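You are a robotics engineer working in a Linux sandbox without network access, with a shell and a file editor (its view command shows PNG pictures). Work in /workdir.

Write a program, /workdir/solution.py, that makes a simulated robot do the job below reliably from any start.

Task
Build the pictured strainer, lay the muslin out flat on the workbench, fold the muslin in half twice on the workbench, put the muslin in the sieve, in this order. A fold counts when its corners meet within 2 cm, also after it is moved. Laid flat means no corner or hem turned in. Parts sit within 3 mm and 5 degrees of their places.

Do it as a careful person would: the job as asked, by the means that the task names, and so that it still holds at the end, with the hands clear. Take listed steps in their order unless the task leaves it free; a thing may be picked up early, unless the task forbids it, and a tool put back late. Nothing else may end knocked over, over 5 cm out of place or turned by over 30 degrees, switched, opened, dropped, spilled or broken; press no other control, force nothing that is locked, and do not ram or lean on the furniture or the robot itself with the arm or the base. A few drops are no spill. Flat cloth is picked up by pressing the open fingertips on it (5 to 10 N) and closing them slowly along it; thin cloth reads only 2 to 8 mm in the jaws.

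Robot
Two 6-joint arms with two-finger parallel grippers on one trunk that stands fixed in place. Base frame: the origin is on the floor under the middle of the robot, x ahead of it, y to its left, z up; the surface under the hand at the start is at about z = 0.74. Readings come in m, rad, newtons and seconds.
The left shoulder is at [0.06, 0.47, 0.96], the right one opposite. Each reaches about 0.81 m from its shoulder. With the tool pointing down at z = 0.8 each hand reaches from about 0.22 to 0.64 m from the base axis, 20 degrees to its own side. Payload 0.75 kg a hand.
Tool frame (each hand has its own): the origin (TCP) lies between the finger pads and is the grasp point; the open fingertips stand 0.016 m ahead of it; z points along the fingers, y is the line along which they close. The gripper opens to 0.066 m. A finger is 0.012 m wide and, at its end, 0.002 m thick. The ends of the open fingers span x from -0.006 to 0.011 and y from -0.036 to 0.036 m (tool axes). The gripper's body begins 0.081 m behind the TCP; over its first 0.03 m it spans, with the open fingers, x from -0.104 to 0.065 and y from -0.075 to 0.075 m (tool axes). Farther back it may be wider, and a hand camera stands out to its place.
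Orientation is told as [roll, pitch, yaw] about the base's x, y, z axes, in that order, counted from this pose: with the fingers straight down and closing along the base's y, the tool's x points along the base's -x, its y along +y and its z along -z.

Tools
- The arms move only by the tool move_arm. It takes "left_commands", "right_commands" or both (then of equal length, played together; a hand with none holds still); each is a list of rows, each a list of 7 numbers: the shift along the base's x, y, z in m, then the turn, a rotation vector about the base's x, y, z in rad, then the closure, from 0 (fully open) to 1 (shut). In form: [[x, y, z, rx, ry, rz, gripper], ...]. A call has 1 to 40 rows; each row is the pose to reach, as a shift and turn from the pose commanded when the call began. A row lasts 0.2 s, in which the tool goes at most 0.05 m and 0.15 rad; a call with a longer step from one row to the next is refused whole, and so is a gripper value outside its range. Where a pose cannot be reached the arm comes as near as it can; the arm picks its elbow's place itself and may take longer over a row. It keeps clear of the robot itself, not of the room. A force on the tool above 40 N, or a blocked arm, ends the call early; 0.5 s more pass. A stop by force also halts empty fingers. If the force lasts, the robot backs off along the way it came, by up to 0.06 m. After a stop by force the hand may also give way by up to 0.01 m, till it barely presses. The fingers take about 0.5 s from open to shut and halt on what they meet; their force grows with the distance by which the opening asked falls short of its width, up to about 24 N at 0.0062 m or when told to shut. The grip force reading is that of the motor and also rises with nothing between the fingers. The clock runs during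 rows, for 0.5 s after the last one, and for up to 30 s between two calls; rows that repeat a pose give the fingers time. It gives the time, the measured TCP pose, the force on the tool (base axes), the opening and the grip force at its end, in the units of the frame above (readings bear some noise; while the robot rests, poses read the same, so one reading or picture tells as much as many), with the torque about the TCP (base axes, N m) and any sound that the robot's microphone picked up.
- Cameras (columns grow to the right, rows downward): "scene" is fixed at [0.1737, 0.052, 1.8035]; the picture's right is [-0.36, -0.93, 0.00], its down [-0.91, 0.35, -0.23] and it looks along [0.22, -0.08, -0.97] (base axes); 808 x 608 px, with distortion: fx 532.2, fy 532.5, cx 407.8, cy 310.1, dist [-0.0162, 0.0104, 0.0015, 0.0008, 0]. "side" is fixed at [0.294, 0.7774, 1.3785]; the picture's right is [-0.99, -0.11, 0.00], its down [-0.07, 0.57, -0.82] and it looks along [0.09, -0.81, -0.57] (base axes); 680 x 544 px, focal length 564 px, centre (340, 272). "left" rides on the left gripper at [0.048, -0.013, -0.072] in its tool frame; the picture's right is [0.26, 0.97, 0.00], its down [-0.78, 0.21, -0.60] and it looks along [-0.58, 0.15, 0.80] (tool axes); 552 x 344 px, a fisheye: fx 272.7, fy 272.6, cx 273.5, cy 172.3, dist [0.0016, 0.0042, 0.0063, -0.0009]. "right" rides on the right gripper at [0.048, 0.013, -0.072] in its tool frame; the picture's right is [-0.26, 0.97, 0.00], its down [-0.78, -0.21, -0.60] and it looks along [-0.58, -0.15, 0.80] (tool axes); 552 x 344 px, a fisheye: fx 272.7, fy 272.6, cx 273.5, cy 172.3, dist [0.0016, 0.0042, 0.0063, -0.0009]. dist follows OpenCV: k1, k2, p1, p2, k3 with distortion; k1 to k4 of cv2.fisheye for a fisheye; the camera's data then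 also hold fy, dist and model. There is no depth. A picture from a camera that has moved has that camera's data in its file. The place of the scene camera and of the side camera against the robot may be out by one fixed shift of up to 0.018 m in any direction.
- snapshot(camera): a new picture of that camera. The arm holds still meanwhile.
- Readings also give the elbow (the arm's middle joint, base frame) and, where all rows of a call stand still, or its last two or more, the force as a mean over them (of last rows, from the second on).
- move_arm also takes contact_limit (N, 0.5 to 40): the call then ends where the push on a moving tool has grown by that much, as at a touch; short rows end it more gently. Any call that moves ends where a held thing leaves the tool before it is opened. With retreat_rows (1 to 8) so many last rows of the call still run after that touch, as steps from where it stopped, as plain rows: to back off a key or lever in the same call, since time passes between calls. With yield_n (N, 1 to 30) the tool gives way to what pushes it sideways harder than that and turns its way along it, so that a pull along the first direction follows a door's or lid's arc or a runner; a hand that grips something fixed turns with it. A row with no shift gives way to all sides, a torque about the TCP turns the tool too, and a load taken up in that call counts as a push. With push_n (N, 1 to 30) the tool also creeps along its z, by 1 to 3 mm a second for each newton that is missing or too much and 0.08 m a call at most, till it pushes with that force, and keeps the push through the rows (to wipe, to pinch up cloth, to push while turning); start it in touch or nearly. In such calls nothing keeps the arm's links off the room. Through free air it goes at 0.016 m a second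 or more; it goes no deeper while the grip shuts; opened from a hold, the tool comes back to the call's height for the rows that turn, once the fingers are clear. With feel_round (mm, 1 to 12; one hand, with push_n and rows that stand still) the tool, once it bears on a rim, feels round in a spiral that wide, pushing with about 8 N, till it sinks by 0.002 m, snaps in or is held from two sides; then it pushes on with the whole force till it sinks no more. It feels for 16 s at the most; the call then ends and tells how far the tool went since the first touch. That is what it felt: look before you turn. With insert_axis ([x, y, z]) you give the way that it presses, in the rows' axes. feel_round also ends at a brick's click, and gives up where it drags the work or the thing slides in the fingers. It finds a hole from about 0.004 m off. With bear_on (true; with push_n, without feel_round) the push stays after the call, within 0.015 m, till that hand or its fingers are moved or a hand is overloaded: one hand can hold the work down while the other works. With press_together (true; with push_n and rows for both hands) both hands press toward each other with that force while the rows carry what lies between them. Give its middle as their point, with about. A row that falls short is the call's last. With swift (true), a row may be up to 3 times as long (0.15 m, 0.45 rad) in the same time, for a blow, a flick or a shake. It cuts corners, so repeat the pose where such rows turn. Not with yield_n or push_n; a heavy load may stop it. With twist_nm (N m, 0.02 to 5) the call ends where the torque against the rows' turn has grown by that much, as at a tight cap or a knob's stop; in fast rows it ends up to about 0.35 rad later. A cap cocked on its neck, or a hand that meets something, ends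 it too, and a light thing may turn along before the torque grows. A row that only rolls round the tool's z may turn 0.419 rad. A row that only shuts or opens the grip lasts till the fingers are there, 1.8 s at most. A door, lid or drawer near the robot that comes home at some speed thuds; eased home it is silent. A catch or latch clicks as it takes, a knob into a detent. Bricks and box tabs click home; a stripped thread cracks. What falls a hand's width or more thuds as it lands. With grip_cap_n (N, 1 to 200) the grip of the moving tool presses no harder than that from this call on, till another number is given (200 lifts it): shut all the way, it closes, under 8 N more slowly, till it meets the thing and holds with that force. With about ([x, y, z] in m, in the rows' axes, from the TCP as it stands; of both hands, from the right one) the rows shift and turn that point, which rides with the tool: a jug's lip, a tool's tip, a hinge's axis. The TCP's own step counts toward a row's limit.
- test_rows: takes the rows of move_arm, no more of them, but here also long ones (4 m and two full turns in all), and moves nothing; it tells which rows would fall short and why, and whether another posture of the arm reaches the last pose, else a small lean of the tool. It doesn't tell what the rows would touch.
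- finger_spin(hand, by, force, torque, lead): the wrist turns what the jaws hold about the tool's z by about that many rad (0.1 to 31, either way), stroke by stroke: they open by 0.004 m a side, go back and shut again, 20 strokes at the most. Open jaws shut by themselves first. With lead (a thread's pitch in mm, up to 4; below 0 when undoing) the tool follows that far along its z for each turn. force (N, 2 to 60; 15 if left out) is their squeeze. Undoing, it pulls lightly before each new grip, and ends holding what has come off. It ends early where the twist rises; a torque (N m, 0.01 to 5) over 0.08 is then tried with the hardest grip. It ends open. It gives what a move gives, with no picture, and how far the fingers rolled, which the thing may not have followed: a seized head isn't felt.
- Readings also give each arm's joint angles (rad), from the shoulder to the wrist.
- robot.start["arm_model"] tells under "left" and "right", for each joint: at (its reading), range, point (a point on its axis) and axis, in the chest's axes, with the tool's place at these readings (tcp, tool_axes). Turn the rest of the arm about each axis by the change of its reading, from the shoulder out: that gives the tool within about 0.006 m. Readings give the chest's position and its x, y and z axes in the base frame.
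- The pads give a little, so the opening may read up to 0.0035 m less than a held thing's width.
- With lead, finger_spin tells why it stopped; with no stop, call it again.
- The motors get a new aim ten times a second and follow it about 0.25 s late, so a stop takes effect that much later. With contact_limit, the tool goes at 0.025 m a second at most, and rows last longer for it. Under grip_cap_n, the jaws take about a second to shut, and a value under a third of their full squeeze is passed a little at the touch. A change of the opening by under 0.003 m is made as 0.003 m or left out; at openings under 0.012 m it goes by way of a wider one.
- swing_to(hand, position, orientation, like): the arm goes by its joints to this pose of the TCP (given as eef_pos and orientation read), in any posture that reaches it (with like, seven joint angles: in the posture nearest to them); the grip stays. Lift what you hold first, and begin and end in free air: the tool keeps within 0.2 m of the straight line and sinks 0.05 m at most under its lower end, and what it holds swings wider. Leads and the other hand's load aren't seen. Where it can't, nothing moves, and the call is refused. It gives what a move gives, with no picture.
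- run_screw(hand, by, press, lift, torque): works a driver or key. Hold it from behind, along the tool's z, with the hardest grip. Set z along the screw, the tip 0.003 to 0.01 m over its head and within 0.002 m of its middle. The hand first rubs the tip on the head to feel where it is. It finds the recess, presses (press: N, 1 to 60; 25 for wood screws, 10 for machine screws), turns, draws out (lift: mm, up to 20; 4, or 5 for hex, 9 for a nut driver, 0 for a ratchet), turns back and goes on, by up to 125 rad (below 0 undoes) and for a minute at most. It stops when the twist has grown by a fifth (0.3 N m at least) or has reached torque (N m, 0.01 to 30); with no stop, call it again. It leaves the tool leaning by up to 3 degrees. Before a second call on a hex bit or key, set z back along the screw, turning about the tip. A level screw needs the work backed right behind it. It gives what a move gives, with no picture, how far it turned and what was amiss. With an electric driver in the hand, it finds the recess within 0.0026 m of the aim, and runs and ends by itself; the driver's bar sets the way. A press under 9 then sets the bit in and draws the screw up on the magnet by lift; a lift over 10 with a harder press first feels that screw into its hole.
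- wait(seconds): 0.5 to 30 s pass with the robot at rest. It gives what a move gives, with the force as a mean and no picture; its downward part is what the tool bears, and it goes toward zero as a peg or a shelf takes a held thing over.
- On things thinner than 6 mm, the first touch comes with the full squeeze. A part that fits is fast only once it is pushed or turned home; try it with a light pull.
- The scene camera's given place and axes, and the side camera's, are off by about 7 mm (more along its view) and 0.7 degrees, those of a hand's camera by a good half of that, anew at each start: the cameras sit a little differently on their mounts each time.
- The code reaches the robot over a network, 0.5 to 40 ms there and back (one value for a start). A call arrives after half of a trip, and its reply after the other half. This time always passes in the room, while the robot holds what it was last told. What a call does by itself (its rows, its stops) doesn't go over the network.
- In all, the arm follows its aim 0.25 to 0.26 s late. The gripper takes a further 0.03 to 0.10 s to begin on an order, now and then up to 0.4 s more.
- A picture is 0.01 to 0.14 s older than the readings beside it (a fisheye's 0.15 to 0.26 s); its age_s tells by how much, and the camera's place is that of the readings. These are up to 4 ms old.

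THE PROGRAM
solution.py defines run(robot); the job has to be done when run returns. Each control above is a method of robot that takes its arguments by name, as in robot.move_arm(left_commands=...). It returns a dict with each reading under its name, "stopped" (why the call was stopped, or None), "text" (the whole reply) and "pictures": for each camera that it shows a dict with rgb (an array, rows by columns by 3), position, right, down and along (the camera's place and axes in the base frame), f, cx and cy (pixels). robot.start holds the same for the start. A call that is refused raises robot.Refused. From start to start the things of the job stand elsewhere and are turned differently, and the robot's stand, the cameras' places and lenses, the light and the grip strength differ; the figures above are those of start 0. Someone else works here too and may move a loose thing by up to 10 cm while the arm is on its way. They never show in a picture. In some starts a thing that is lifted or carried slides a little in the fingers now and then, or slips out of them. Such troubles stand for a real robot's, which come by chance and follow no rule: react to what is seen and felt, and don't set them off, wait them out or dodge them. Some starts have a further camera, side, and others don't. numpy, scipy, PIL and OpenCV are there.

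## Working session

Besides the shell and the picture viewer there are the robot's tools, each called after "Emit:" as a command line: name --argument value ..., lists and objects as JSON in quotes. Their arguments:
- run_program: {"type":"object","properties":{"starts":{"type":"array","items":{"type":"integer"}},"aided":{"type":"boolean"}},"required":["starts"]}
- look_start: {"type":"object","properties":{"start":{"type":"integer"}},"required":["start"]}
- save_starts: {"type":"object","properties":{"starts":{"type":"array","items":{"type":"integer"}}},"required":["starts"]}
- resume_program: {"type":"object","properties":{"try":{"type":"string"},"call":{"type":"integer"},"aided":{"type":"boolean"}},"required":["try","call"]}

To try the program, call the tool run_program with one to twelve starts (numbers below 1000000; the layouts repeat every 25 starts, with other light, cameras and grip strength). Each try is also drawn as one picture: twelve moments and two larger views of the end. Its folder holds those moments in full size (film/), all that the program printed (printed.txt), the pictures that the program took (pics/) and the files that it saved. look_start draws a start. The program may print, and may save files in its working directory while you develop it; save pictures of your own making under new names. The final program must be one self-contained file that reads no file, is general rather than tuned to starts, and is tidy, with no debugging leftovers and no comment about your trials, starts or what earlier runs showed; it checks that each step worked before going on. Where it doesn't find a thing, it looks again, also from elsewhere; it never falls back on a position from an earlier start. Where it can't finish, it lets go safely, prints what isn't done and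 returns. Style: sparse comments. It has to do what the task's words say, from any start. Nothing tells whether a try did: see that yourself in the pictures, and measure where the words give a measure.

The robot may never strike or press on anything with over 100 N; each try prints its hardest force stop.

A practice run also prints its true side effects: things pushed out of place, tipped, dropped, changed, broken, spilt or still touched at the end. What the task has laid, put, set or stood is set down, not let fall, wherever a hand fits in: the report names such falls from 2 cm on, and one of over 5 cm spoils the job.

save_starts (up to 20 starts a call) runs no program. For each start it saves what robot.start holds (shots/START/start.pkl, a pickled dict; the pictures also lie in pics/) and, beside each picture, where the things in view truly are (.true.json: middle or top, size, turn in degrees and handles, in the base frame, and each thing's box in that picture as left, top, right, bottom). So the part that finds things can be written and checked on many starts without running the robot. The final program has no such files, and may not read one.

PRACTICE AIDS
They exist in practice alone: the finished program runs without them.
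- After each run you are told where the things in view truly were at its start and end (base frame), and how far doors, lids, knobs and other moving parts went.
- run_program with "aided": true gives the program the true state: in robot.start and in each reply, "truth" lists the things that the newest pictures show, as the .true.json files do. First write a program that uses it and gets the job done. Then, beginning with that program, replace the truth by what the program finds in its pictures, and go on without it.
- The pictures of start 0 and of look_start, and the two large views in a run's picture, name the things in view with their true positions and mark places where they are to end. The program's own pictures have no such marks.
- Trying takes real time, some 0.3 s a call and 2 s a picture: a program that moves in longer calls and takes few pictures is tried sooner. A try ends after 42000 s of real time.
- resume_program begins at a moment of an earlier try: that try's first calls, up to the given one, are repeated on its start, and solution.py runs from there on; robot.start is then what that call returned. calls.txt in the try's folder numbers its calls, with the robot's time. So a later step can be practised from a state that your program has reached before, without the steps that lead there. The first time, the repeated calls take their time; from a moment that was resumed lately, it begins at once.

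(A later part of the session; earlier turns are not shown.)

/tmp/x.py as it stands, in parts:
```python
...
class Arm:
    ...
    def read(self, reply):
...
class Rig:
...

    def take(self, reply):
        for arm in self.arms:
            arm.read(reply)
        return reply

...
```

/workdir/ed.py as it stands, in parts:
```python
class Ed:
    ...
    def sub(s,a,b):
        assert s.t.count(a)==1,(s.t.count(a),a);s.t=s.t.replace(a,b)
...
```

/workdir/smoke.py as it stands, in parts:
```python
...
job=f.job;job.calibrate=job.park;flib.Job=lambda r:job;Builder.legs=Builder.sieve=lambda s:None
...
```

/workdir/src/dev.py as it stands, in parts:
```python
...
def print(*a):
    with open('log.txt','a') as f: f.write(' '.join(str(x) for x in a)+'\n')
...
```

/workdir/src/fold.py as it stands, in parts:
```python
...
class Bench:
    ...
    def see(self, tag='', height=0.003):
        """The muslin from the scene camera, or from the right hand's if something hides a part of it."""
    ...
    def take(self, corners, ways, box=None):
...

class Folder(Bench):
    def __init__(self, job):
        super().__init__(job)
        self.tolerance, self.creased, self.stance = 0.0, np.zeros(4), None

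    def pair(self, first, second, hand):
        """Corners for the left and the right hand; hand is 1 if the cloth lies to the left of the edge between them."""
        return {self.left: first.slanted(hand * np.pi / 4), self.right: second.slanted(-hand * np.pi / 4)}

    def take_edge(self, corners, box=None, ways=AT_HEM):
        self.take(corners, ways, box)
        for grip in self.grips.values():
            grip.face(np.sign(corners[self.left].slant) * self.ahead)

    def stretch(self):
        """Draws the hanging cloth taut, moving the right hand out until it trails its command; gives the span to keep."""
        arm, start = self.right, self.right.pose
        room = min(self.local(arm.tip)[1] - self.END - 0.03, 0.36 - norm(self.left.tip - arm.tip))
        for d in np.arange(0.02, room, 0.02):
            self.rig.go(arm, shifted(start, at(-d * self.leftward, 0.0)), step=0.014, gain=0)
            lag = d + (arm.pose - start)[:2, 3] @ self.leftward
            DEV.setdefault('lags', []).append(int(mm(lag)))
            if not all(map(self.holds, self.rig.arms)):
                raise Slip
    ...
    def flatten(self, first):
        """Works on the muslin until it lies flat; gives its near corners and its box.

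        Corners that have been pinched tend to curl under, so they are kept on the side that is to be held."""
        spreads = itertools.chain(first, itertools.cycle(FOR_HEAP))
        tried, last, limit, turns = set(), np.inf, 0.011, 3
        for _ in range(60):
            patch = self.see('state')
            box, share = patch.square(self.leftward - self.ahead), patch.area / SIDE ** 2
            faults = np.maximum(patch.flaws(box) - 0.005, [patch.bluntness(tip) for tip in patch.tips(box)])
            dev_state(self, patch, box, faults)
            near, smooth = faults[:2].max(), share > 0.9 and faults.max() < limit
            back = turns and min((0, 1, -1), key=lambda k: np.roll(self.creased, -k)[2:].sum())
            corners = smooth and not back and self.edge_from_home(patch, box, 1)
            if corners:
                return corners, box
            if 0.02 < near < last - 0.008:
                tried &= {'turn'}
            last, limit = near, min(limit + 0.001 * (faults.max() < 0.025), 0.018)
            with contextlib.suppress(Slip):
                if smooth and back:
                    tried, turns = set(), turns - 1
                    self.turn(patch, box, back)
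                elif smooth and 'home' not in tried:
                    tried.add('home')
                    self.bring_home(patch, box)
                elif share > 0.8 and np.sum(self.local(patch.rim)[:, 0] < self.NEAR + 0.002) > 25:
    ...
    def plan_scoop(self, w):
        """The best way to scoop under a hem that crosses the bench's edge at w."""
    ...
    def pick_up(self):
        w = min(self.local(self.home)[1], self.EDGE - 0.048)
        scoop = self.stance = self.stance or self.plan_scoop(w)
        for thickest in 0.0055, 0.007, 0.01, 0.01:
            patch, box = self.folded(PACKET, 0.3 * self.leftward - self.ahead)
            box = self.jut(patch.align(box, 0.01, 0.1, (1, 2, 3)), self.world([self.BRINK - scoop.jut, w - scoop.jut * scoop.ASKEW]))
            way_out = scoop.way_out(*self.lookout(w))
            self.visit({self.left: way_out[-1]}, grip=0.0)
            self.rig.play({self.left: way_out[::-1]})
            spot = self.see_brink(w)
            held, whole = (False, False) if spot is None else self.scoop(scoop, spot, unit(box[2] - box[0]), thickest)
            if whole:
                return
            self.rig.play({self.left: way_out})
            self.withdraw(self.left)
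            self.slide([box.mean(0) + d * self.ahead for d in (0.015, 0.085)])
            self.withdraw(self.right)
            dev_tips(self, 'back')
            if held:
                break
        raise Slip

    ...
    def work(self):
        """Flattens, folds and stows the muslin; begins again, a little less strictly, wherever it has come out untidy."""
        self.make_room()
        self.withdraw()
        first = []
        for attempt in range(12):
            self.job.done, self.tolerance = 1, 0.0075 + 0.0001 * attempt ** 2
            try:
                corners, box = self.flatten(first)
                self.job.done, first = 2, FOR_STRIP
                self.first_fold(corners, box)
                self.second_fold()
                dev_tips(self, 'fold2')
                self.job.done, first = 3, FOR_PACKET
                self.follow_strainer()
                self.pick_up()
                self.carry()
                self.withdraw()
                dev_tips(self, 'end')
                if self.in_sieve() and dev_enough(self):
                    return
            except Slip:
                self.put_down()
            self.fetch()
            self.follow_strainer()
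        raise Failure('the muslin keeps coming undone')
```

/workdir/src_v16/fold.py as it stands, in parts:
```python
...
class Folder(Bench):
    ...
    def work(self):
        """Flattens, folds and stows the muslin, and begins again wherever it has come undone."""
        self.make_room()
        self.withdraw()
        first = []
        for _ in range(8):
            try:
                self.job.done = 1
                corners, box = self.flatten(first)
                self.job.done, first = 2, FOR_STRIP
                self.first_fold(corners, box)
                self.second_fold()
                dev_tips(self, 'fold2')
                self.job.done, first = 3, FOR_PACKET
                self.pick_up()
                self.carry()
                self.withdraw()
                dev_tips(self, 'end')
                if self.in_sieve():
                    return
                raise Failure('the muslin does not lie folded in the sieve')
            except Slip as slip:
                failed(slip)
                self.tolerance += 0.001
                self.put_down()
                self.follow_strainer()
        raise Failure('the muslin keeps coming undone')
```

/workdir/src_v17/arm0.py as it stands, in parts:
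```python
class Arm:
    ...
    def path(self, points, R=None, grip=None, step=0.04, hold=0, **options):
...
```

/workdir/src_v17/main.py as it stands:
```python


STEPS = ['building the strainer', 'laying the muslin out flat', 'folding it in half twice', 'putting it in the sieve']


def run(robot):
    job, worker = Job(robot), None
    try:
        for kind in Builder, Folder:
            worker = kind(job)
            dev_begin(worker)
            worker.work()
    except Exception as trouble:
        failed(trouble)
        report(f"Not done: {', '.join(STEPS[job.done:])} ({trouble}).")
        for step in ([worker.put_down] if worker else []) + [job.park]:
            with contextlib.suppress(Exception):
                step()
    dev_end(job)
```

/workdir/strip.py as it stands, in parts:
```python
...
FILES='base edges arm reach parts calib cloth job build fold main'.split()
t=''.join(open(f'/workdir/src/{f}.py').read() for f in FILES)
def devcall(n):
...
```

```bash
cd /workdir; cp -r src src_v18; cat > /tmp/e1.py <<'EOF'
import sys; sys.path.insert(0,'/workdir')
from ed import *
with Ed('arm.py') as e:
    e.sub("""    def take(self, reply):
        for arm in self.arms:""","""    def take(self, reply):
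        self.clock = reply['clock']
        for arm in self.arms:""")
with Ed('fold.py') as e:
    e.sub("""class Folder(Bench):
    def __init__(self, job):
        super().__init__(job)
        self.tolerance, self.creased, self.stance = 0.0, np.zeros(4), None
""","""class Folder(Bench):
    PATIENCE = 3000

    def __init__(self, job):
        super().__init__(job)
        self.began, self.creased, self.stance = self.rig.clock, np.zeros(4), None

    @property
    def spent(self):
        return (self.rig.clock - self.began) / self.PATIENCE

    @property
    def tolerance(self):
        \"\"\"How far the cloth's outline may be off; it takes creases with handling, so more is put up with as time goes by.\"\"\"
        return 0.0075 + 0.025 * self.spent ** 4
""")
    e.sub("""        for _ in range(60):
            patch = self.see('state')""","""        while self.spent < 1:
            patch = self.see('state')""")
    e.sub("min(limit + 0.001 * (faults.max() < 0.025), 0.018)","np.clip(limit + 0.001 * (faults.max() < 0.025), self.tolerance, self.tolerance + 0.0105)")
    e.sub("""        scoop = self.stance = self.stance or self.plan_scoop(w)
        for thickest in 0.0055, 0.007, 0.01, 0.01:""","""        scoop = self.stance = self.stance or self.plan_scoop(w)
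        partial = 0
        for thickest in 0.0055, 0.007, 0.01, 0.01:""")
    e.sub("""            if held:
                break
        raise Slip""","""            partial += held
            if partial > 1:
                break
        raise Slip""")
    e.sub("""begins again, a little less strictly, wherever""","begins again wherever")
    e.sub("""        for attempt in range(12):
            self.job.done, self.tolerance = 1, 0.0075 + 0.0001 * attempt ** 2
""","""        while self.spent < 1:
            self.job.done = 1
""")
EOF
python3 /tmp/e1.py; grep -n "class Rig" -A14 src/arm.py; python3 strip.py /tmp/x.py; cat smoke.py | head -60
```

```text
163:class Rig:
164-    """Moves the arms and takes pictures."""
165-
166-    def __init__(self, robot):
167-        self.robot = robot
168-        self.left, self.right = self.arms = Arm('left', robot.start), Arm('right', robot.start)
169-        self.scene_pose, self.halted = None, False
170-
171-    def other(self, arm):
172-        return self.left if arm is self.right else self.right
173-
174-    def take(self, reply):
175-        self.clock = reply['clock']
176-        for arm in self.arms:
177-            arm.read(reply)
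lines 2574 unused []
undefined []
long 0
# runs the cloth pipeline on recorded pictures (by tag) with mock kinematics, to catch exceptions
from flib import *
import random,traceback,collections
os.makedirs('/tmp/mock_start0',exist_ok=True);os.chdir('/tmp/mock_start0')
run=sys.argv[1];f=folder(run);pool=collections.defaultdict(list)
for r in sys.argv[1:]:
    for v in snaps(r,[':']): pool[v.cam,v.tag].append(v);pool[v.cam,None].append(v)
cnt=collections.Counter()
def look(self,arm=None,tag=''):
    cam=arm.name if arm else 'scene';tag=tag or sys._getframe(1).f_code.co_name;fr=sys._getframe(2)
    if tag=='folded' and fr.f_locals['size'][0]<.2: tag='fold2'
    L=pool[cam,tag] or pool[cam,{'folded':'strip'}.get(tag)] or pool[cam,None];v=L[cnt[cam,tag]%len(L)];cnt[cam,tag]+=1;LOG.append(1)
    if isinstance(v.truth,dict): v.truth=list(v.truth.values())
    note_truth(v.truth);return v
Rig.look=look;side=lambda *a:0;Rig.allows=lambda *a:True
OUT=[];print=lambda *a:OUT.append(' '.join(map(str,a)))
import flib;flib.print=print;flib.side=side;flib.save_state=lambda *a:0
job=f.job;job.calibrate=job.park;flib.Job=lambda r:job;Builder.legs=Builder.sieve=lambda s:None
if os.environ.get('DO'):
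    job.park();f.withdraw()
    try: exec(os.environ['DO'])
    except Exception: traceback.print_exc()
else: run_(job.rig.robot)
P(' '.join(o.split()[0] if not o.startswith(('FAIL','  SLIP')) and not os.environ.get('V') else '\n'+o[:300] for o in OUT))
```

```bash
cd /workdir; sed -i 's/PATIENCE = 3000/PATIENCE = 2200/' src/fold.py; sed -i "s/self.scene_pose, self.halted = None, False/self.scene_pose, self.halted, self.clock = None, False, robot.start['clock']/" src/arm.py; for f in runs/08[4-6]_start*/log.txt; do grep -E "^FOLD2|^  scooped|^UP|^DOWN|^END" $f | tr -s ' ' | sed 's/\[ /[/g' | awk -v f=${f:14:3} '/^FOLD2/{s="g"$(NF-3)"/"$(NF-2)} /scooped/{s=s" sc"$2} /^UP/{s=s" up"$(NF-2)} /^DOWN/{s=s" dn"$(NF-3)"/"$(NF-2)} /^END/{t=$0; sub(/^END [0-9]+ /,"",t); sub(/#.*/,"",t); print f,s,t}'; done | cut -c1-150
```

```text
150 g14/20 sc4.1 up30 dn17/29 [-85 59] [7 3] [19 2] [15 0] z [144 149 163 164] gap 19 27 
151 g9/9 sc2.4 up15 dn13/14 [-76 64] [2 2] [7 2] [4 -4] z [144 149 149 153] gap 7 11 
153 g14/15 sc7.1 sc2.7 up12 dn11/13 [-72 71] [3 -2] [9 2] [6 -10] z [144 149 147 151] gap 12 14 
153 g11/21 sc3.1 up12 dn11/13 [-76 69] [2 -2] [5 0] [10 -11] z [145 149 154 162] gap 15 23 
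156 g18/19 sc2.7 up19 dn16/19 [-66 73] [5 4] [6 -14] [-4 -9] z [144 144 147 160] gap 18 22 
163 g9/9 sc2.9 up13 dn6/13 [-68 43] [1 6] [-4 4] [-4 0] z [144 147 147 151] gap 7 8 
163 g15/24 sc2.7 up24 dn20/24 [-64 55] [12 3] [-1 0] [4 -11] z [144 152 150 162] gap 17 22 
166 g6/6 sc2.5 up10 dn6/9 [-65 66] [4 3] [2 3] [6 -3] z [144 144 145 148] gap 7 8 
180 g11/20 sc3.7 up8 dn4/8 [-76 47] [1 -1] [2 0] [6 -2] z [144 150 151 158] gap 6 15 
182 g10/18 sc2.8 up9 dn9/10 [-66 65] [-2 -3] [1 -5] [1 -3] z [148 147 149 157] gap 5 10 
183 g17/18 sc2.7 up18 dn15/18 [-67 60] [4 3] [10 -10] [-7 -5] z [144 149 147 150] gap 17 17 
185 g14/16 sc2.9 up13 dn12/14 [-71 39] [1 4] [8 -4] [-4 -6] z [148 151 149 159] gap 12 16 
187 g15/20 sc3.1 up30 dn16/30 [-60 45] [-13 12] [-9 -1] [-13 2] z [144 162 159 166] gap 18 26 
189 g64/64 sc2.2 up70 dn46/67 [-55 64] [-23 5] [24 -54] [-16 -9] z [144 149 147 149] gap 75 75 
195 g11/15 sc2.8 up14 dn13/14 [-72 58] [4 4] [13 3] [11 1] z [147 152 157 157] gap 13 17 
198 g21/23 sc2.2 up21 dn17/22 [-68 59] [1 1] [17 3] [9 -11] z [144 152 159 156] gap 18 23 
175 g5/10 sc2.9 up20 dn10/21 [-74 39] [-1 6] [0 7] [-3 5] z [144 145 150 151] gap 7 9 
176 g7/8 sc2.7 up23 dn13/23 [-62 50] [-13 14] [-12 13] [-12 5] z [144 148 149 152] gap 19 20 
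179 g22/22 sc5.4 up28 dn23/29 [-61 58] [-22 12] [-5 -1] [-15 7] z [144 149 148 158] gap 25 25 
181 g9/14 sc2.6 up10 dn10/11 [-67 65] [-3 1] [-2 -3] [-5 -8] z [145 151 157 156] gap 9 14 
188 g9/15 sc2.5 up17 dn9/18 [-64 41] [2 4] [2 8] [1 0] z [144 148 149 153] gap 8 9 
190 g12/15 sc2.4 up18 dn13/18 [-51 62] [-1 2] [12 -5] [6 -3] z [145 151 147 156] gap 14 15 
191 g10/19 sc3.8 up14 dn10/15 [-71 69] [10 -5] [9 1] [7 -3] z [144 145 158 158] gap 11 17 
194 g18/18 sc6.2 up21 dn16/21 [-73 71] [-1 0] [14 -11] [-3 -4] z [149 150 154 156] gap 19 19 
197 g9/11 sc2.7 up14 dn11/15 [-67 43] [3 8] [0 3] [-2 0] z [144 152 151 158] gap 10 14 
199 g14/19 sc3.4 up12 dn15/15 [-60 60] [4 3] [4 0] [-2 -8] z [148 146 156 162] gap 13 20 
```

```bash
cd /workdir; python3 strip.py /tmp/x.py; python3 - <<'EOF'
import ast,numpy as np,cv2,scipy.ndimage,itertools,contextlib
t=open('/tmp/x.py').read();tree=ast.parse(t)
load={n.attr for n in ast.walk(tree) if isinstance(n,ast.Attribute) and isinstance(n.ctx,ast.Load) and not (isinstance(n.value,ast.Name) and n.value.id in('np','cv2','ndimage','itertools','contextlib'))}
made={n.name for n in ast.walk(tree) if isinstance(n,(ast.FunctionDef,ast.ClassDef))}|{n.attr for n in ast.walk(tree) if isinstance(n,ast.Attribute) and isinstance(n.ctx,ast.Store)}|{n.id for c in ast.walk(tree) if isinstance(c,ast.ClassDef) for s in c.body if isinstance(s,ast.Assign) for n in ast.walk(s) if isinstance(n,ast.Name) and isinstance(n.ctx,ast.Store)}
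print(sorted(load-made-set(dir(np.ndarray))-set(dir(dict))-set(dir(list))-set(dir(str))-set(dir(set))))
EOF
head -50 flib.py; ./mk.sh src/dev.py src/main.py
```

```text
lines 2574 unused []
undefined []
long 0
['as_euler', 'as_matrix', 'as_rotvec', 'from_euler', 'from_matrix', 'from_rotvec', 'inv', 'move_arm', 'search', 'snapshot', 'start', 'swing_to', 'test_rows']
# offline Folder from a run's built.pkl
import sys,os,pickle,glob,json,numpy as np
P=print
from sheet import sheet
_src=open('/workdir/mock.py').read()
exec(open('/workdir/solution.py').read().replace('def run(robot)','def run_(robot)'))
exec(_src[_src.index('class Mock'):_src.index('robot=Mock()')])
print=P
def folder(run):
    global n;n=int(run.split("start")[1])%25
    job=Job(Mock());load_state(job,f'/workdir/runs/{run}/built.pkl');f=Folder(job);f.G=job.stand@inv(true_stand());return f
def snaps(run,tags):
    for n in sorted(glob.glob(f'/workdir/runs/{run}/snap*.pkl')):
        cam,tag,pic,T=pickle.load(open(n,'rb'))
        if any(t in cam+':'+tag for t in tags):
            v=View(pic);v.pose=pic.get('pose',v.pose);v.truth={t['name']:t for t in T[::-1]};v.number=int(n[-7:-4]);v.tag=tag;v.cam=cam;v.state=pic.get('state');yield v
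def tc(f,v):
    m=np.array(v.truth['muslin']['own_corners']);c=apply(f.G,m);c[:,2]=m[:,2];return c
def sync(f,v):
    s=v.truth.get('drip stand') or v.truth.get('sieve')
    if s and 'centre' in s: f.job.stand=f.G@level([*s['centre'][:2],np.radians(s['yaw']+90)],BOARD)
import re
def nums(s): return [int(x) for x in re.findall(r'-?\d+',s)]
def load(run,n):
    cam,tag,pic,T=pickle.load(open(f'/workdir/runs/{run}/snap{n:03d}.pkl','rb'));v=View(pic);v.pose=pic.get('pose',v.pose);v.truth={t['name']:t for t in T[::-1]};v.tag=tag;v.state=pic.get('state');v.cam=cam;v.number=n;return v
```

```bash
cd /workdir; sed -n 1,520p /tmp/x.py
```

```text
import contextlib
import copy
import itertools
import re

import cv2
import numpy as np
from scipy import ndimage
from scipy.spatial.transform import Rotation

BENCH = 0.74
TIP = 0.016
GAPE = 0.066
UP = np.array([0.0, 0.0, 1.0])
DOWN = np.diag([-1.0, 1.0, -1.0])


class Slip(Exception):
    """A mishap that is worth another try."""


class Failure(Exception):
    pass


def unit(v):
    v = np.asarray(v, float)
    return v / np.maximum(np.linalg.norm(v, axis=-1, keepdims=True), 1e-12)


def norm(v):
    return np.linalg.norm(v, axis=-1)


def rot(v):
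    return Rotation.from_rotvec(v).as_matrix()


def rotvec(R):
    return Rotation.from_matrix(R).as_rotvec()


def rotz(a):
    return rot([0.0, 0.0, a])


def wrap(a, period=2 * np.pi):
    return (a + period / 2) % period - period / 2


def heading(v):
    return np.arctan2(v[1], v[0])


def toward(a):
    return np.array([np.cos(a), np.sin(a)])


def at(xy, z):
    xy = np.asarray(xy, float)
    return np.concatenate([xy[..., :2], np.broadcast_to(z, xy.shape[:-1])[..., None]], -1)


def frame(R, p):
    T = np.eye(4)
    T[:3, :3], T[:3, 3] = R, p
    return T


def apply(T, points):
    return np.asarray(points, float) @ T[:3, :3].T + T[:3, 3]


inv = np.linalg.inv


class View:
    """A picture with its lens and its camera's pose."""

    def __init__(self, data):
        self.rgb = np.ascontiguousarray(data['rgb'])
        self.h, self.w = self.rgb.shape[:2]
        axes = np.array([data['right'], data['down'], data['along']], float).T
        self.pose = frame(Rotation.from_matrix(axes).as_matrix(), data['position'])
        self.f = np.array([data['f'], data.get('fy', data['f'])], float)
        self.c = np.array([data['cx'], data['cy']], float)
        self.fisheye = data.get('model') == 'fisheye'
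        self.dist = np.asarray(data.get('dist', np.zeros(5)), float)

    @property
    def eye(self):
        return self.pose[:3, 3]

    def _bend(self, xy):
        k1, k2, p1, p2, k3 = self.dist
        x, y = xy[..., 0], xy[..., 1]
        r2 = np.minimum(x * x + y * y, 2.0)
        g = 1 + r2 * (k1 + r2 * (k2 + r2 * k3))
        return np.stack([x * g + 2 * p1 * x * y + p2 * (r2 + 2 * x * x),
                         y * g + p1 * (r2 + 2 * y * y) + 2 * p2 * x * y], -1)

    def _gain(self, angle):
        a, k = angle * angle, self.dist
        return 1 + a * (k[0] + a * (k[1] + a * (k[2] + a * k[3])))

    def lens(self, q):
        if self.fisheye:
            r = np.maximum(np.hypot(q[..., 0], q[..., 1]), 1e-9)
            angle = np.minimum(np.arctan2(r, q[..., 2]), 1.6)
            xy = q[..., :2] * (angle * self._gain(angle) / r)[..., None]
        else:
            xy = self._bend(q[..., :2] / np.maximum(q[..., 2:], 1e-3))
        return xy * self.f + self.c

    def project(self, points):
        return self.lens((np.asarray(points, float) - self.eye) @ self.pose[:3, :3])

    def inside(self, pixels, margin=2):
        u, v = pixels[..., 0], pixels[..., 1]
        return (u > margin) & (v > margin) & (u < self.w - 1 - margin) & (v < self.h - 1 - margin)


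def sample(image, pixels, border=cv2.BORDER_REPLICATE):
    """Bilinear values of an image at a 2-d array of pixels."""
    pixels = np.asarray(pixels, np.float32)
    return cv2.remap(image, pixels, None, cv2.INTER_LINEAR, borderMode=border)


class Plan:
    """A raster over a level plane; rows run along -x and columns along -y."""

    def __init__(self, low, high, step):
        self.high, self.step = np.asarray(high, float), step
        self.shape = tuple(np.round((self.high - low) / step).astype(int))

    def world(self, cells):
        return self.high - np.asarray(cells, float)[..., ::-1] * self.step

    def cell(self, xy):
        return ((self.high - np.asarray(xy, float)[..., :2]) / self.step)[..., ::-1]

    def grid(self):
        return self.world(np.stack(np.meshgrid(np.arange(self.shape[1]), np.arange(self.shape[0])), -1))

    def draw(self, view, z, image=None):
        image = view.rgb if image is None else image
        return sample(image, view.project(at(self.grid(), z)), cv2.BORDER_CONSTANT)


RISE, RIDGE, STEP = 0, 1, 2


class Outline:
    """Points on a thing's edges, each with the edge's direction, its outward side and its look."""

    def __init__(self, points, along, out, kind):
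        self.points = np.asarray(points, float)
        self.along = np.broadcast_to(along, self.points.shape).astype(float)
        self.out = np.broadcast_to(out, self.points.shape).astype(float)
        self.kind = np.broadcast_to(kind, len(self.points)).copy()

    def __len__(self):
        return len(self.points)

    def __getitem__(self, keep):
        return Outline(self.points[keep], self.along[keep], self.out[keep], self.kind[keep])

    def moved(self, T):
        return Outline(apply(T, self.points), self.along @ T[:3, :3].T, self.out @ T[:3, :3].T, self.kind)

    @staticmethod
    def join(parts):
        return Outline(*(np.concatenate([getattr(o, k) for o in parts]) for k in ('points', 'along', 'out', 'kind')))


def circle(centre, radius, kind, n=24):
    a = np.arange(n) * 2 * np.pi / n
    out = at(toward(a).T, 0.0)
    return Outline(np.asarray(centre) + radius * out, np.cross(UP, out), out, kind)


def line(a, b, out, kind, n=20):
    a, b = np.asarray(a, float), np.asarray(b, float)
    return Outline(a + ((np.arange(n) + 0.5) / n)[:, None] * (b - a), unit(b - a), out, kind)


def quarter(k):
    return frame(rotz(k * np.pi / 2), np.zeros(3))


def square(half, z, kind, trim=0.0, n=20):
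    side = line([half, trim - half, z], [half, half - trim, z], [1, 0, 0], kind, n)
    return Outline.join([side.moved(quarter(k)) for k in range(4)])


def shade(view):
    """The picture in smoothed log colour, so that edges count alike in light and shadow."""
    if not hasattr(view, 'log'):
        view.log = np.log(cv2.GaussianBlur(view.rgb.astype(np.float32), (0, 0), 0.7) + 24)
    return view.log


def trace(view, T, outline):
    """Pixels and outward picture normals of an outline whose pose in the camera is T."""
    q = apply(T, outline.points)
    px = view.lens(q)
    t = unit(view.lens(q + 1e-3 * outline.along @ T[:3, :3].T) - px)
    n = t[:, ::-1] * [1, -1]
    side = np.sum((view.lens(q + 1e-3 * outline.out @ T[:3, :3].T) - px) * n, -1)
    return px, n * np.where(side < 0, -1, 1)[:, None], view.inside(px, 3) & (q[:, 2] > 0.01)


def response(view, px, n, kind, offsets):
    """How well each offset along the normals looks like the edge's kind."""
    t = n[:, ::-1] * [1, -1]

    def colour(shift):
        where = px[:, None] + (offsets + shift)[None, :, None] * n[:, None]
        return sum(sample(shade(view), where + s * t[:, None]) for s in (-1.0, 0.0, 1.0)) / 3

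    step = colour(1.0) - colour(-1.0)
    out = np.where((kind == RISE)[:, None], step[..., :2].mean(-1),
                   np.sqrt(np.mean(step ** 2, -1) + 4 * np.var(step, -1)))
    if np.any(kind == RIDGE):
        mid = colour(0.0)[..., 1:].mean(-1)
        ridge = mid - 0.5 * (colour(-2.2) + colour(2.2))[..., 1:].mean(-1)
        out = np.where((kind == RIDGE)[:, None], ridge, out)
    return np.maximum(out, 0.0)


def match(view, T, outline, reach, hidden=None):
    """Nearest edges in the picture: the kept model points, their pixels, normals and weights."""
    px, n, ok = trace(view, T, outline)
    if hidden is not None:
        ok &= sample(hidden, px[None])[0] == 0
    if not ok.any():
        return outline.points[ok], px[ok], n[ok], np.zeros(0)
    outline, px, n = outline[ok], px[ok], n[ok]
    offsets = np.arange(-reach - 0.5, reach + 0.51, 0.5)
    r = response(view, px, n, outline.kind, offsets)
    peak = (r[:, 1:-1] >= r[:, :-2]) & (r[:, 1:-1] >= r[:, 2:])
    best = 1 + np.argmax(np.sqrt(r[:, 1:-1]) * peak * np.exp(-0.4 * (offsets[1:-1] / reach) ** 2), 1)
    i = np.arange(len(px))
    a, b, c = r[i, best - 1], r[i, best], r[i, best + 1]
    shift = offsets[best] + 0.25 * np.clip((c - a) / np.maximum(2 * b - a - c, 1e-6), -1, 1)
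    weight = np.clip((b - 0.02) / 0.1, 0, 1) * peak.any(1)
    ok = weight > 0
    return outline.points[ok], (px + shift[:, None] * n)[ok], n[ok], weight[ok]


def misfit(view, T, found):
    points, px, n, _ = found
    return np.sum((view.lens(apply(T, points)) - px) * n, -1)


def nudge(x):
    return frame(rot(x[3:6]), x[:3])


def solve(residual, x, sigma, weight, scale, rounds=4):
    """Robust Gauss-Newton steps with a prior of spread sigma about zero; gives x and its covariance."""
    x, prior = np.array(x, float), np.diag(1 / np.asarray(sigma, float) ** 2)
    for _ in range(rounds):
        r = residual(x)
        J = np.stack([(residual(x + d) - r) / 1e-6 for d in np.eye(len(x)) * 1e-6], -1)
        w = weight / (1 + (r / scale) ** 2) ** 2
        H = J.T @ (J * w[:, None]) + prior
        x -= np.linalg.solve(H, J.T @ (w * r) + prior @ x)
    return x, inv(H)


def refine(sights, x, sigma, reaches=(5, 3, 2)):
    """Fits x to edges. A sight is (view, outline, hidden mask, function of x giving the outline's pose in the camera).

    Gives x, its covariance, and for each sight the matches that agree with the fit.
    """
    for reach in reaches:
        found = [match(view, pose(x), outline, reach, hidden) for view, outline, hidden, pose in sights]

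        def residual(y):
            return np.concatenate([misfit(s[0], s[3](y), f) for s, f in zip(sights, found)])

        x, cov = solve(residual, x, sigma, np.concatenate([f[3] for f in found]), 0.4 * reach + 0.2, 3)
    good = [np.abs(misfit(s[0], s[3](x), f)) < 1.0 for s, f in zip(sights, found)]
    return x, cov, [tuple(a[g] for a in f) for f, g in zip(found, good)]


def sweep(view, poses, outline, hidden=None):
    """Edge scores of an outline for many poses in the camera."""
    if not hasattr(view, 'slopes'):
        soft = cv2.GaussianBlur(shade(view), (0, 0), 1.3)
        grey = soft[..., :2].mean(-1)
        blue = soft[..., 1:].mean(-1)
        ridge = cv2.GaussianBlur(np.maximum(blue - cv2.GaussianBlur(blue, (0, 0), 2.5), 0), (0, 0), 0.8)
        layers = (grey, soft[..., 0] - soft[..., 1], soft[..., 2] - soft[..., 1])
        view.slopes = np.dstack([cv2.Sobel(c, -1, *d) / 4 for c in layers for d in ((1, 0), (0, 1))] + [ridge])
    slopes = view.slopes if hidden is None else view.slopes * (hidden == 0)[..., None]
    slopes = [np.ascontiguousarray(slopes[..., :4]), np.ascontiguousarray(slopes[..., 4:])]
    scores = []
    for k in range(0, len(poses), 500):
        T = np.asarray(poses[k:k + 500])
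        turn = T[:, :3, :3].transpose(0, 2, 1)
        q = outline.points @ turn + T[:, None, :3, 3]
        px = view.lens(q)
        n = unit(view.lens(q + 1e-3 * outline.along @ turn) - px)[..., ::-1] * [1, -1]
        n *= np.sign(np.sum((view.lens(q + 1e-3 * outline.out @ turn) - px) * n, -1))[..., None]
        s = np.dstack([sample(layer, px, cv2.BORDER_CONSTANT) for layer in slopes])
        sx, sy, nx, ny = s[..., 0:6:2], s[..., 1:6:2], n[..., :1], n[..., 1:]
        across, lengthwise = sx * nx + sy * ny, np.abs(sx * ny - sy * nx)
        r = np.where(outline.kind == RISE, across[..., 0] - 0.5 * lengthwise[..., 0], norm(across) - norm(lengthwise))
        r = np.where(outline.kind == RIDGE, 1.5 * s[..., 6], r)
        scores.append(np.clip(r, -0.03, 0.12).mean(1))
    return np.concatenate(scores)


def fingers(view, among=True):
    """Mask of the black, colourless parts of the robot in a picture."""
    rgb = cv2.GaussianBlur(view.rgb, (0, 0), 1.0).astype(np.float32)
    top = rgb.max(-1)
    dark = (among & (top < 85) & (rgb[..., 0] - rgb[..., 2] < 4 + 0.12 * top)).astype(np.uint8)
    labels, n = ndimage.label(cv2.morphologyEx(dark, cv2.MORPH_OPEN, np.ones((3, 3), np.uint8)))
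    big = np.bincount(labels.ravel()) > 2500
    big[0] = False
    return cv2.dilate(big[labels].astype(np.uint8), np.ones((9, 9), np.uint8))


HAND = 0.2
UPPER, FORE, KINK = np.hypot(0.06, 0.3), 0.3, np.arctan2(0.06, 0.3)
LOW = np.array([-2.9, -1.7, 0.45, -2.9, -1.7, -2.9])
HIGH = np.array([2.9, 1.19, 2.95, 2.9, 2.1, 2.9])
STICTION = np.array([3.0, 18.0, 7.0, 1.0, 4.0, 3.5]) * 1e-3
STIFFNESS = np.array([60.0, 150.0, 330.0, 30.0, 60.0, 30.0])
PAD = np.array([0.0025, 0.0, 0.0])


def spin(axis, a):
    c, s = np.cos(a), np.sin(a)
    return np.array([[c, 0, s], [0, 1, 0], [-s, 0, c]] if axis == 1 else [[c, -s, 0], [s, c, 0], [0, 0, 1]])


def between(A, B, t):
    return frame(rot(t * rotvec(B[:3, :3] @ A[:3, :3].T)) @ A[:3, :3], A[:3, 3] + t * (B[:3, 3] - A[:3, 3]))


def apart(A, B):
    return norm(B[:3, 3] - A[:3, 3]), norm(rotvec(B[:3, :3] @ A[:3, :3].T))


def shifted(T, d):
    return frame(T[:3, :3], T[:3, 3] + d)


class Arm:
    """One arm's kinematics and state. Poses are those of the pads' middle, with the joints' errors taken out."""

    def __init__(self, name, start):
        self.name, self.side = name, 1 if name == 'left' else -1
        self.shoulder = np.array(start['arm_model'][name]['point'][1]) + start['chest position']
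        self.errors = np.zeros(6)
        self.read(start)
        self.aim, self.synced = self.told, False
        self.bias, self.stiction, self.drag = np.array([0, 0.005, 0.002, 0, 0.001, 0]), STICTION.copy(), np.zeros(6)
        self.grip = float(np.clip(1 - self.width / GAPE, 0, 1))
        self.mount = self.nominal = inv(self.pose) @ View(start['pictures'][name]).pose

    def read(self, reply):
        n, s = self.name, -self.side
        self.told = told = frame(Rotation.from_euler('xyz', reply[n + '_orientation']).as_matrix() @ DOWN, reply[n + '_eef_pos'])
        joints = np.array(reply[n + '_joint angles'])[[0, 1, 3, 4, 5, 6]] * [s, 1, 1, s, 1, s]
        self.q = self.ik(shifted(told, told[:3, :3] @ PAD), joints)
        if np.abs(self.q - joints).max() > 0.02:
            self.q = joints
        self.force = np.array(reply[n + '_force'])
        self.width = reply[n + '_width']

    def chain(self, q):
        """Shoulder, elbow and wrist points, and the tool's pose."""
        R = spin(2, q[0]) @ spin(1, q[1])
        elbow = self.shoulder + R @ [0.06, 0.0, 0.3]
        R = R @ spin(1, q[2])
        wrist = elbow + FORE * R[:, 2]
        R = R @ spin(2, q[3]) @ spin(1, q[4]) @ spin(2, q[5])
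        return np.array([self.shoulder, elbow, wrist]), frame(R, wrist + R @ (PAD + [0, 0, HAND]))

    def fk(self, q):
        return self.chain(q)[1]

    def ik(self, T, near=None):
        near, most = (np.zeros(6), 2.3) if near is None else (near, np.pi / 2)
        w = apply(T, -PAD - [0, 0, HAND]) - self.shoulder
        bend = np.arccos(np.clip((w @ w - UPPER ** 2 - FORE ** 2) / (2 * UPPER * FORE), -1, 1))
        lift = np.arctan2(np.hypot(w[0], w[1]), w[2]) - np.arctan2(FORE * np.sin(bend), UPPER + FORE * np.cos(bend))
        M = (spin(2, heading(w)) @ spin(1, lift + bend)).T @ T[:3, :3]
        pitch, roll = np.arccos(np.clip(M[2, 2], -1, 1)), np.arctan2(M[1, 2], M[0, 2])
        if abs(wrap(roll - near[3])) > most:
            pitch, roll = -pitch, roll + np.pi
        roll = near[3] + wrap(roll - near[3])
        twist = heading(((spin(2, roll) @ spin(1, pitch)).T @ M)[:, 0])
        return np.array([heading(w), lift - KINK, bend + KINK, roll, pitch, near[5] + wrap(twist - near[5])])

    def reaches(self, T, margin=0.0):
        q = self.ik(T) - self.errors
        return bool(np.all(q > LOW + margin) and np.all(q < HIGH - margin) and (q[4] > 0.3 or abs(np.sin(q[3]) * np.sin(q[4])) < 0.04))

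    def awkward(self, R, p):
        """A cost for each of many poses: infinite out of range, and growing as the wrist straightens out of the arm's plane."""
        w = p - R @ (PAD + [0, 0, HAND]) - self.shoulder
        bend = np.arccos(np.clip((norm(w) ** 2 - UPPER ** 2 - FORE ** 2) / (2 * UPPER * FORE), -1, 1))
        lift = np.arctan2(norm(w[:, :2]), w[:, 2]) - np.arctan2(FORE * np.sin(bend), UPPER + FORE * np.cos(bend))
        out = at(unit(w[:, :2]), 0.0)
        forearm = np.sin(lift + bend)[:, None] * out + np.cos(lift + bend)[:, None] * UP
        across = np.cross(UP, out)
        aside, under, along = (np.sum(R[:, :, 2] * axis, -1) for axis in (across, np.cross(across, forearm), forearm))
        pitch, roll = np.arccos(np.clip(along, -1, 1)), np.abs(np.arctan2(aside, under))
        least = np.select([np.abs(aside) < 0.012, roll < 1.9], [0.1, 0.38], np.inf)
        fine = (lift - KINK - self.errors[1] < HIGH[1]) & (least < pitch) & (pitch < HIGH[4] - 0.1)
        return np.where(fine, np.maximum(0.6 - pitch, 0) + 0.3 * np.maximum(roll - 0.8, 0), np.inf)

    @property
    def pose(self):
        return self.fk(self.q + self.errors)

    @property
    def p(self):
        return self.pose[:3, 3]

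    @property
    def tip(self):
        return apply(self.pose, [0, 0, TIP])

    def sag(self, q):
        """How far the command must lead the joints against gravity."""
        joints, T = self.chain(q)
        out = np.hypot(*(np.vstack([joints, T[:3, 3]]) - self.shoulder)[:, :2].T)
        hand = 0.65 * out[2] + 0.35 * out[3]
        return -np.array([0, 0.032 * out[1] + 0.013 * out[2] + 0.04 * hand, 0.006 * out[2] + 0.018 * hand - 0.024 * out[1], 0, 0, 0])

    def strain(self, q, force):
        """How far the command must lead the joints for the hand to push with a force."""
        torque = np.array([(self.fk(q + d) - self.fk(q))[:3, 3] @ force for d in np.eye(6) * 1e-6]) / 1e-6
        return torque / STIFFNESS

    def guess_aim(self, stuck, beyond=0.0):
        """After a stop or a row that fell short, the commanded pose can only be guessed from the joints."""
        C = self.fk(self.q + self.sag(self.q) + self.bias + stuck * self.stiction * self.drag)
        self.aim, self.synced = shifted(C, beyond * unit(C[:3, 3] - self.shoulder) - C[:3, :3] @ PAD), False

    def commands(self, poses, forces=None):
        """What to command so that the hand passes through these poses; also the joints' last goals and directions."""
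        q, drag, out = self.q, np.zeros(6), []
        lead = self.ik(shifted(self.aim, self.aim[:3, :3] @ PAD), q) - q - self.sag(q) - self.bias
        lead = np.clip(lead, -self.stiction, self.stiction)
        for k, T in enumerate(poses):
            goal = self.ik(T, q + self.errors) - self.errors
            ahead = goal if forces is None else self.ik(shifted(T, 0.002 * unit(forces[k] - 1e-6 * UP)), q + self.errors) - self.errors
            drag, q = np.where(np.abs(ahead - q) > 0.001, np.sign(ahead - q), drag), np.where(np.abs(goal - q) > 0.001, goal, q)
            c = q + self.sag(q) + self.bias + np.where(drag == 0, lead, self.stiction * drag)
            C = self.fk(c if forces is None else c + self.strain(q, forces[k]))
            out.append(shifted(C, -C[:3, :3] @ PAD))
        return out, q, drag

    def row(self, T, grip):
        return np.r_[(T - self.aim)[:3, 3], rotvec(T[:3, :3] @ self.aim[:3, :3].T), grip].tolist()

    def learn(self, start, goal, drag, gain):
        """Updates the friction model from where the joints came to rest in free air."""
        miss = gain * np.clip(goal - self.q, -0.6 * STICTION - 0.002, 0.6 * STICTION + 0.002) * (drag != 0)
        turned = (drag * self.drag < 0) * np.where(np.abs(goal - start) < 0.06, 0.5, 0.3)
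        self.stiction = np.clip(self.stiction + turned * drag * miss, 0.4 * STICTION, 1.7 * STICTION)
        self.bias = np.clip(self.bias + (1 - turned) * miss, -0.01 - STICTION, 0.01 + STICTION)

    def bearing(self, p):
        return heading(np.asarray(p)[:2] - self.shoulder[:2])

    def hold(self, tip, yaw=None, lean=0.0, most=1.3):
        """Pose with the fingertips at a point and the closing line level, leaning out no more than the reach needs."""
        yaw = self.bearing(tip) if yaw is None else yaw
        out = 1.0 if abs(wrap(yaw - self.bearing(tip))) <= np.pi / 2 else -1.0
        for a in np.arange(lean, max(most, lean) + 0.001, 0.03):
            R = spin(2, yaw) @ spin(1, -out * a) @ DOWN
            T = frame(R, tip - TIP * R[:, 2])
            if self.reaches(T):
                break
        return T


class Rig:
    """Moves the arms and takes pictures."""

    def __init__(self, robot):
        self.robot = robot
        self.left, self.right = self.arms = Arm('left', robot.start), Arm('right', robot.start)
        self.scene_pose, self.halted, self.clock = None, False, robot.start['clock']

    def other(self, arm):
        return self.left if arm is self.right else self.right

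    def take(self, reply):
        self.clock = reply['clock']
        for arm in self.arms:
            arm.read(reply)
        return reply

    def play(self, plans, grips=None, forces=None, gain=0.8, **options):
        """Plays one pose a row for each arm in plans; grips and forces give its closures and pushes by row."""
        grips, forces = grips or {}, forces or {}
        aims = {arm: arm.commands(poses, forces.get(arm)) for arm, poses in plans.items()}
        starts = {arm: arm.q for arm in plans}
        reply = self.send({arm: list(zip(aims[arm][0], grips.get(arm, [arm.grip] * len(plans[arm])))) for arm in plans}, **options)
        for arm, (_, goal, drag) in aims.items():
            free = gain and arm not in forces and not self.halted
            if free and arm.synced:
                arm.learn(starts[arm], goal, drag, gain)
            arm.drag = np.where(drag == 0, arm.drag, drag)
            if free and not arm.synced and np.all(drag[:3] != 0):
                arm.guess_aim(1.0)
        return reply

    def send(self, rows, dogged=False):
        """Commands rows of pose and closure. It goes on after a row that falls short, and when dogged after a stop too."""
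```

```bash
cd /workdir; grep -h "FAIL" runs/08[0-6]_start*/log.txt runs/07[7-9]_start*/log.txt | grep -v "'time'" | cut -c1-260; grep -n "raise Failure" /tmp/x.py | cut -c1-150; python3 -c "
import pickle,glob;d=pickle.load(open(sorted(glob.glob('shots/*/start.pkl'))[0],'rb'));print(d['clock'])"; grep -n "clock" mock.py | cut -c1-200; sed -n '/^class Hands/,/^def \|^[A-Z]/p' /tmp/x.py | head -130
```

```text
FAIL Slip() [('work', 2580), ('second_fold', 2380), ('folded', 2366)]
FAIL Slip() [('work', 2583), ('pick_up', 2516)]
FAIL Slip() [('work', 2580), ('second_fold', 2380), ('folded', 2366)]
FAIL Slip() [('work', 2580), ('second_fold', 2380), ('folded', 2366)]
FAIL Slip() [('work', 2580), ('second_fold', 2380), ('folded', 2366)]
FAIL Slip() [('work', 2580), ('second_fold', 2380), ('folded', 2366)]
FAIL Failure('the muslin does not lie folded in the sieve') [('run', 2789), ('work', 2589)]
FAIL Slip() [('work', 2580), ('second_fold', 2380), ('folded', 2366)]
FAIL Slip() [('work', 2580), ('second_fold', 2380), ('folded', 2366)]
FAIL Failure('there is no room to pick the folded muslin up') [('run', 2811), ('work', 2585), ('pick_up', 2473), ('plan_scoop', 2445)]
FAIL Failure('the sieve does not go on the legs') [('run', 2812), ('work', 1737), ('sieve', 1726), ('mount_sieve', 1717)]
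FAIL Slip() [('work', 2550), ('pick_up', 2471), ('folded', 2341)]
FAIL Failure('the muslin does not lie folded in the sieve') [('run', 2756), ('work', 2556)]
FAIL Failure('the muslin does not lie folded in the sieve') [('run', 2756), ('work', 2556)]
FAIL Slip() [('work', 2550), ('pick_up', 2484)]
FAIL Failure('the muslin does not lie folded in the sieve') [('run', 2756), ('work', 2556)]
FAIL Slip() [('work', 2557), ('second_fold', 2359), ('folded', 2352)]
FAIL Slip() [('work', 2557), ('second_fold', 2359), ('folded', 2352)]
FAIL Slip() [('work', 2557), ('second_fold', 2359), ('folded', 2352)]
FAIL Slip() [('work', 2557), ('second_fold', 2359), ('folded', 2352)]
FAIL Slip() [('work', 2560), ('pick_up', 2481), ('folded', 2352)]
725:                raise Failure('a place is out of reach')
738:            raise Failure('a place is out of reach')
1287:        raise Failure('the drip stand was not found')
1415:            raise Failure('no leg is in reach for one of the sockets')
1528:        raise Failure('a leg does not go into its socket')
1715:        raise Failure('the sieve is not on the legs')
1888:            raise Failure('the muslin is not on the free part of the bench')
2249:        raise Failure('the muslin does not lie flat')
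2418:        raise Failure('there is no room to pick the folded muslin up')
2558:        raise Failure('the muslin keeps coming undone')
0.0
9:        s.start=pickle.load(open(f'/workdir/shots/{n%25}/start.pkl','rb'));s.r={k:v for k,v in s.start.items() if k!='pictures'};s.arms={a:Arm(a,s.start) for a in('left','right')};s.T={a:x.told for 
20:        s.r['clock']+=.2*m+.5;return dict(s.r,stopped=None,text='')
class Hands:
    """Leads the fingertips along paths, turning and leaning the hands as reach and obstacles demand."""

    def __init__(self, rig, obstacles):
        self.rig, self.obstacles = rig, obstacles

    def options(self, arm, wish):
        """Poses for a wish with their costs and shortfalls, the cheapest first."""
        bearing, tilt = arm.bearing(wish.tip), wish.tilt
        yaw = np.clip(wish.yaw, bearing - 2.65, bearing + 2.65)
        step = 0.1 if wish.level else 0.2
        yaws = yaw + step * np.arange(round(wish.turns[0] / step), round(wish.turns[1] / step) + 1)
        yaws = np.r_[yaws, [bearing] * int(yaws[0] < bearing < yaws[-1]), *[yaws + a for a in (-np.pi, np.pi) if wish.flip]]
        yaws = yaws[np.abs(yaws - bearing) < 2.7]
        if wish.level:
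            yaws, leans = (g.ravel() for g in np.meshgrid(yaws, np.arange(-0.95, 0.96, 0.05)))
            tilts = toward(yaws).T * leans[:, None]
        else:
            tilts = [lean * toward(bearing + np.arange(-1.2, 1.21, 0.2)).T for lean in np.arange(0.1, 1.7, 0.1)]
            tilts += [tilt + r * toward(np.arange(8) * np.pi / 4).T for r in (0.1, 0.25)]
            tilts = np.vstack([tilt, [0, 0], *tilts] + ([wish.last[1]] if wish.last else []))
            yaws, tilts = np.repeat(yaws, len(tilts)), np.tile(tilts, (len(yaws), 1))
        R = tilted(yaws, tilts)
        pads = wish.tip - TIP * R[:, :, 2] + 0.005 * np.abs(R[:, 2, :1]) * UP
        wrist = pads - R @ (PAD + [0, 0, HAND]) - arm.shoulder
        short = np.maximum(norm(wrist[:, :2]) - np.minimum(span_at(wrist[:, 2] - 0.035 * wish.level), span_at(wrist[:, 2]) - 0.012 * wish.level), 0)
        pads -= short[:, None] * at(unit(wrist[:, :2]), 0.0)
        cost = np.abs(wrap(yaws - yaw, np.pi)) + 0.6 * (np.abs(yaws - yaw) > np.pi / 2) + norm(tilts - tilt) + 100 * short + arm.awkward(R, pads)
        if wish.last:
            cost += 0.5 * np.abs(yaws - wish.last[0]) + 0.7 * norm(tilts - wish.last[1])
        best = np.argsort(cost)[:400]
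        poses = np.tile(np.eye(4), (len(best), 1, 1))
        poses[:, :3, :3], poses[:, :3, 3] = R[best], pads[best]
        return cost[best], poses, short[best]

    def stances(self, wishes, strict=False):
        """Poses for one or both hands that keep clear of things and of each other."""
        arms = self.rig.arms
        costs, poses, shorts = zip(*(self.options(arm, wishes[arm]) if arm in wishes else (np.zeros(1), arm.pose[None], np.zeros(1)) for arm in arms))
        gaps = hand_gaps(*poses)
        total, rooms = costs[0][:, None] + costs[1] + 200 * np.maximum(0.014 - gaps, 0), {}
        while True:
            pair = np.unravel_index(np.argmin(total), total.shape)
            chosen = [poses[0][pair[0]], poses[1][pair[1]]]
            if not np.isfinite(total[pair]):
                raise Failure('a place is out of reach')
            fresh = [k for k, arm in enumerate(arms) if arm in wishes and (arm, pair[k]) not in rooms]
            for k in fresh:
                work = wishes[arms[k]].work(chosen[k])
                room = rooms[arms[k], pair[k]] = min(min(clearance(T, self.obstacles), float(arms[k].reaches(T))) for T in work)
                cost = 40 * max(0.012 - room, 0) + 300 * max(0.004 - room, 0) + 2 * (room <= 0) if arms[k].reaches(chosen[k]) else np.inf
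                (total.T if k else total)[pair[k]] += cost
            if not fresh:
                if pair in rooms or len(rooms) > 900:
                    break
                rooms[pair] = forearms_gap(arms, chosen)
                total[pair] += 200 * max(0.012 - rooms[pair], 0)
        if strict and (gaps[pair] < 0.007 or any(shorts[k][pair[k]] > 0.003 or rooms.get((arm, pair[k]), 1) < 0.001 for k, arm in enumerate(arms))):
            raise Failure('a place is out of reach')
        return {arm: T for arm, T in zip(arms, chosen) if arm in wishes}

    def route(self, routes):
        """Each route lists places for the fingertips and ends in a pose; gives poses in which the hands turn evenly on the way."""
        places = {arm: np.array([arm.tip, *way, tip_of(T)]) for arm, (way, T) in routes.items()}
        marks = np.r_[0, np.cumsum(np.max([norm(np.diff(p, axis=0)) for p in places.values()], 0) + 1e-6)]
        times = np.concatenate([[0]] + [np.linspace(a, b, int(np.ceil((b - a) / 0.04)) + 1)[1:] for a, b in zip(marks, marks[1:])])
        steps = [{arm: arm.pose for arm in routes}] + [{arm: T for arm, (_, T) in routes.items()}] * (len(times) - 1)

        def attitude(arm, T):
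            yaw, tilt = yaw_and_tilt(T)
            return np.r_[arm.bearing(T[:3, 3]) + wrap(yaw - arm.bearing(T[:3, 3])), tilt]

        def swept(A, B):
            return [between(A, B, t) for t in (0, 0.35, 0.7)]

        def wish(arm, i, neighbour, careful):
            first, final, last = (attitude(arm, steps[k][arm]) for k in (0, -1, neighbour))
            now = first + np.clip(1.4 * times[i] / marks[-1] - 0.15, 0, 1) * (final - first)
            now += 0.6 * careful * (last - now)
            return Wish(np.array([np.interp(times[i], marks, c) for c in places[arm].T]), now[0], now[1:], last=(last[0], last[1:]),
                        work=lambda T: swept(T, steps[neighbour][arm]) if careful else [T])

        inner = range(1, len(times) - 1)
        for i in inner:
            steps[i] = self.stances({arm: wish(arm, i, i - 1, False) for arm in routes})
        for side in (1, -1):
            for i in inner[::-side]:
                tight = {arm: min(clearance(T, self.obstacles) for T in swept(steps[i][arm], steps[i + side][arm])) < 0.002 for arm in routes}
                if any(tight.values()):
                    steps[i] = self.stances({arm: wish(arm, i, i + side, tight[arm]) for arm in routes})
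        return {arm: [step[arm] for step in steps[1:]] for arm in routes}

    def travel(self, routes, step=0.04, **options):
        return self.rig.move(self.route(routes), step, **options)


BOARD = BENCH + 0.008
```

```bash
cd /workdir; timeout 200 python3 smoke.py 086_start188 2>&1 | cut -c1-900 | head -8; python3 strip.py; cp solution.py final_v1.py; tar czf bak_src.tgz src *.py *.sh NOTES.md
```

```text
built state spread slide pinch stretch hang state iron slide slide state state pinch half slack land held RAW1 folded pinch raised raised rolled left stub held2 RAW2 slide slide COMB shade shade WIPED slide FOLD2 stance folded slide jutted brink low scooped slide BACK folded slide jutted brink low scooped slide BACK 
  SLIP pick_up fetch fetch fetch fetch state spread pinch state iron slide slide state state pinch half slack land held RAW1 folded 
  SLIP folded fetch fetch fetch fetch state spread pinch stretch hang state iron slide slide state state pinch half slack land held RAW1 folded pinch raised raised rolled left stub held2 RAW2 slide slide COMB shade shade WIPED slide FOLD2 folded slide jutted brink low scooped slide BACK folded slide jutted brink low scooped slide BACK 
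  SLIP pick_up fetch fetch fetch fetch state spread pinch state iron slide slide state state pinch half slack land held RAW1 folded 
  SLIP folded fetch fetch fetch fetch state spread pinch stretch hang state iron slide slide state state pinch half slack land held RAW1 folded pinch raised raised rolled left stub held2 RAW2 slide slide COMB shade shade WIPED slide FOLD2 folded slide jutted brink low scooped left UP DOWN END in ACCEPT DONE
lines 2574 unused []
undefined []
long 0
```

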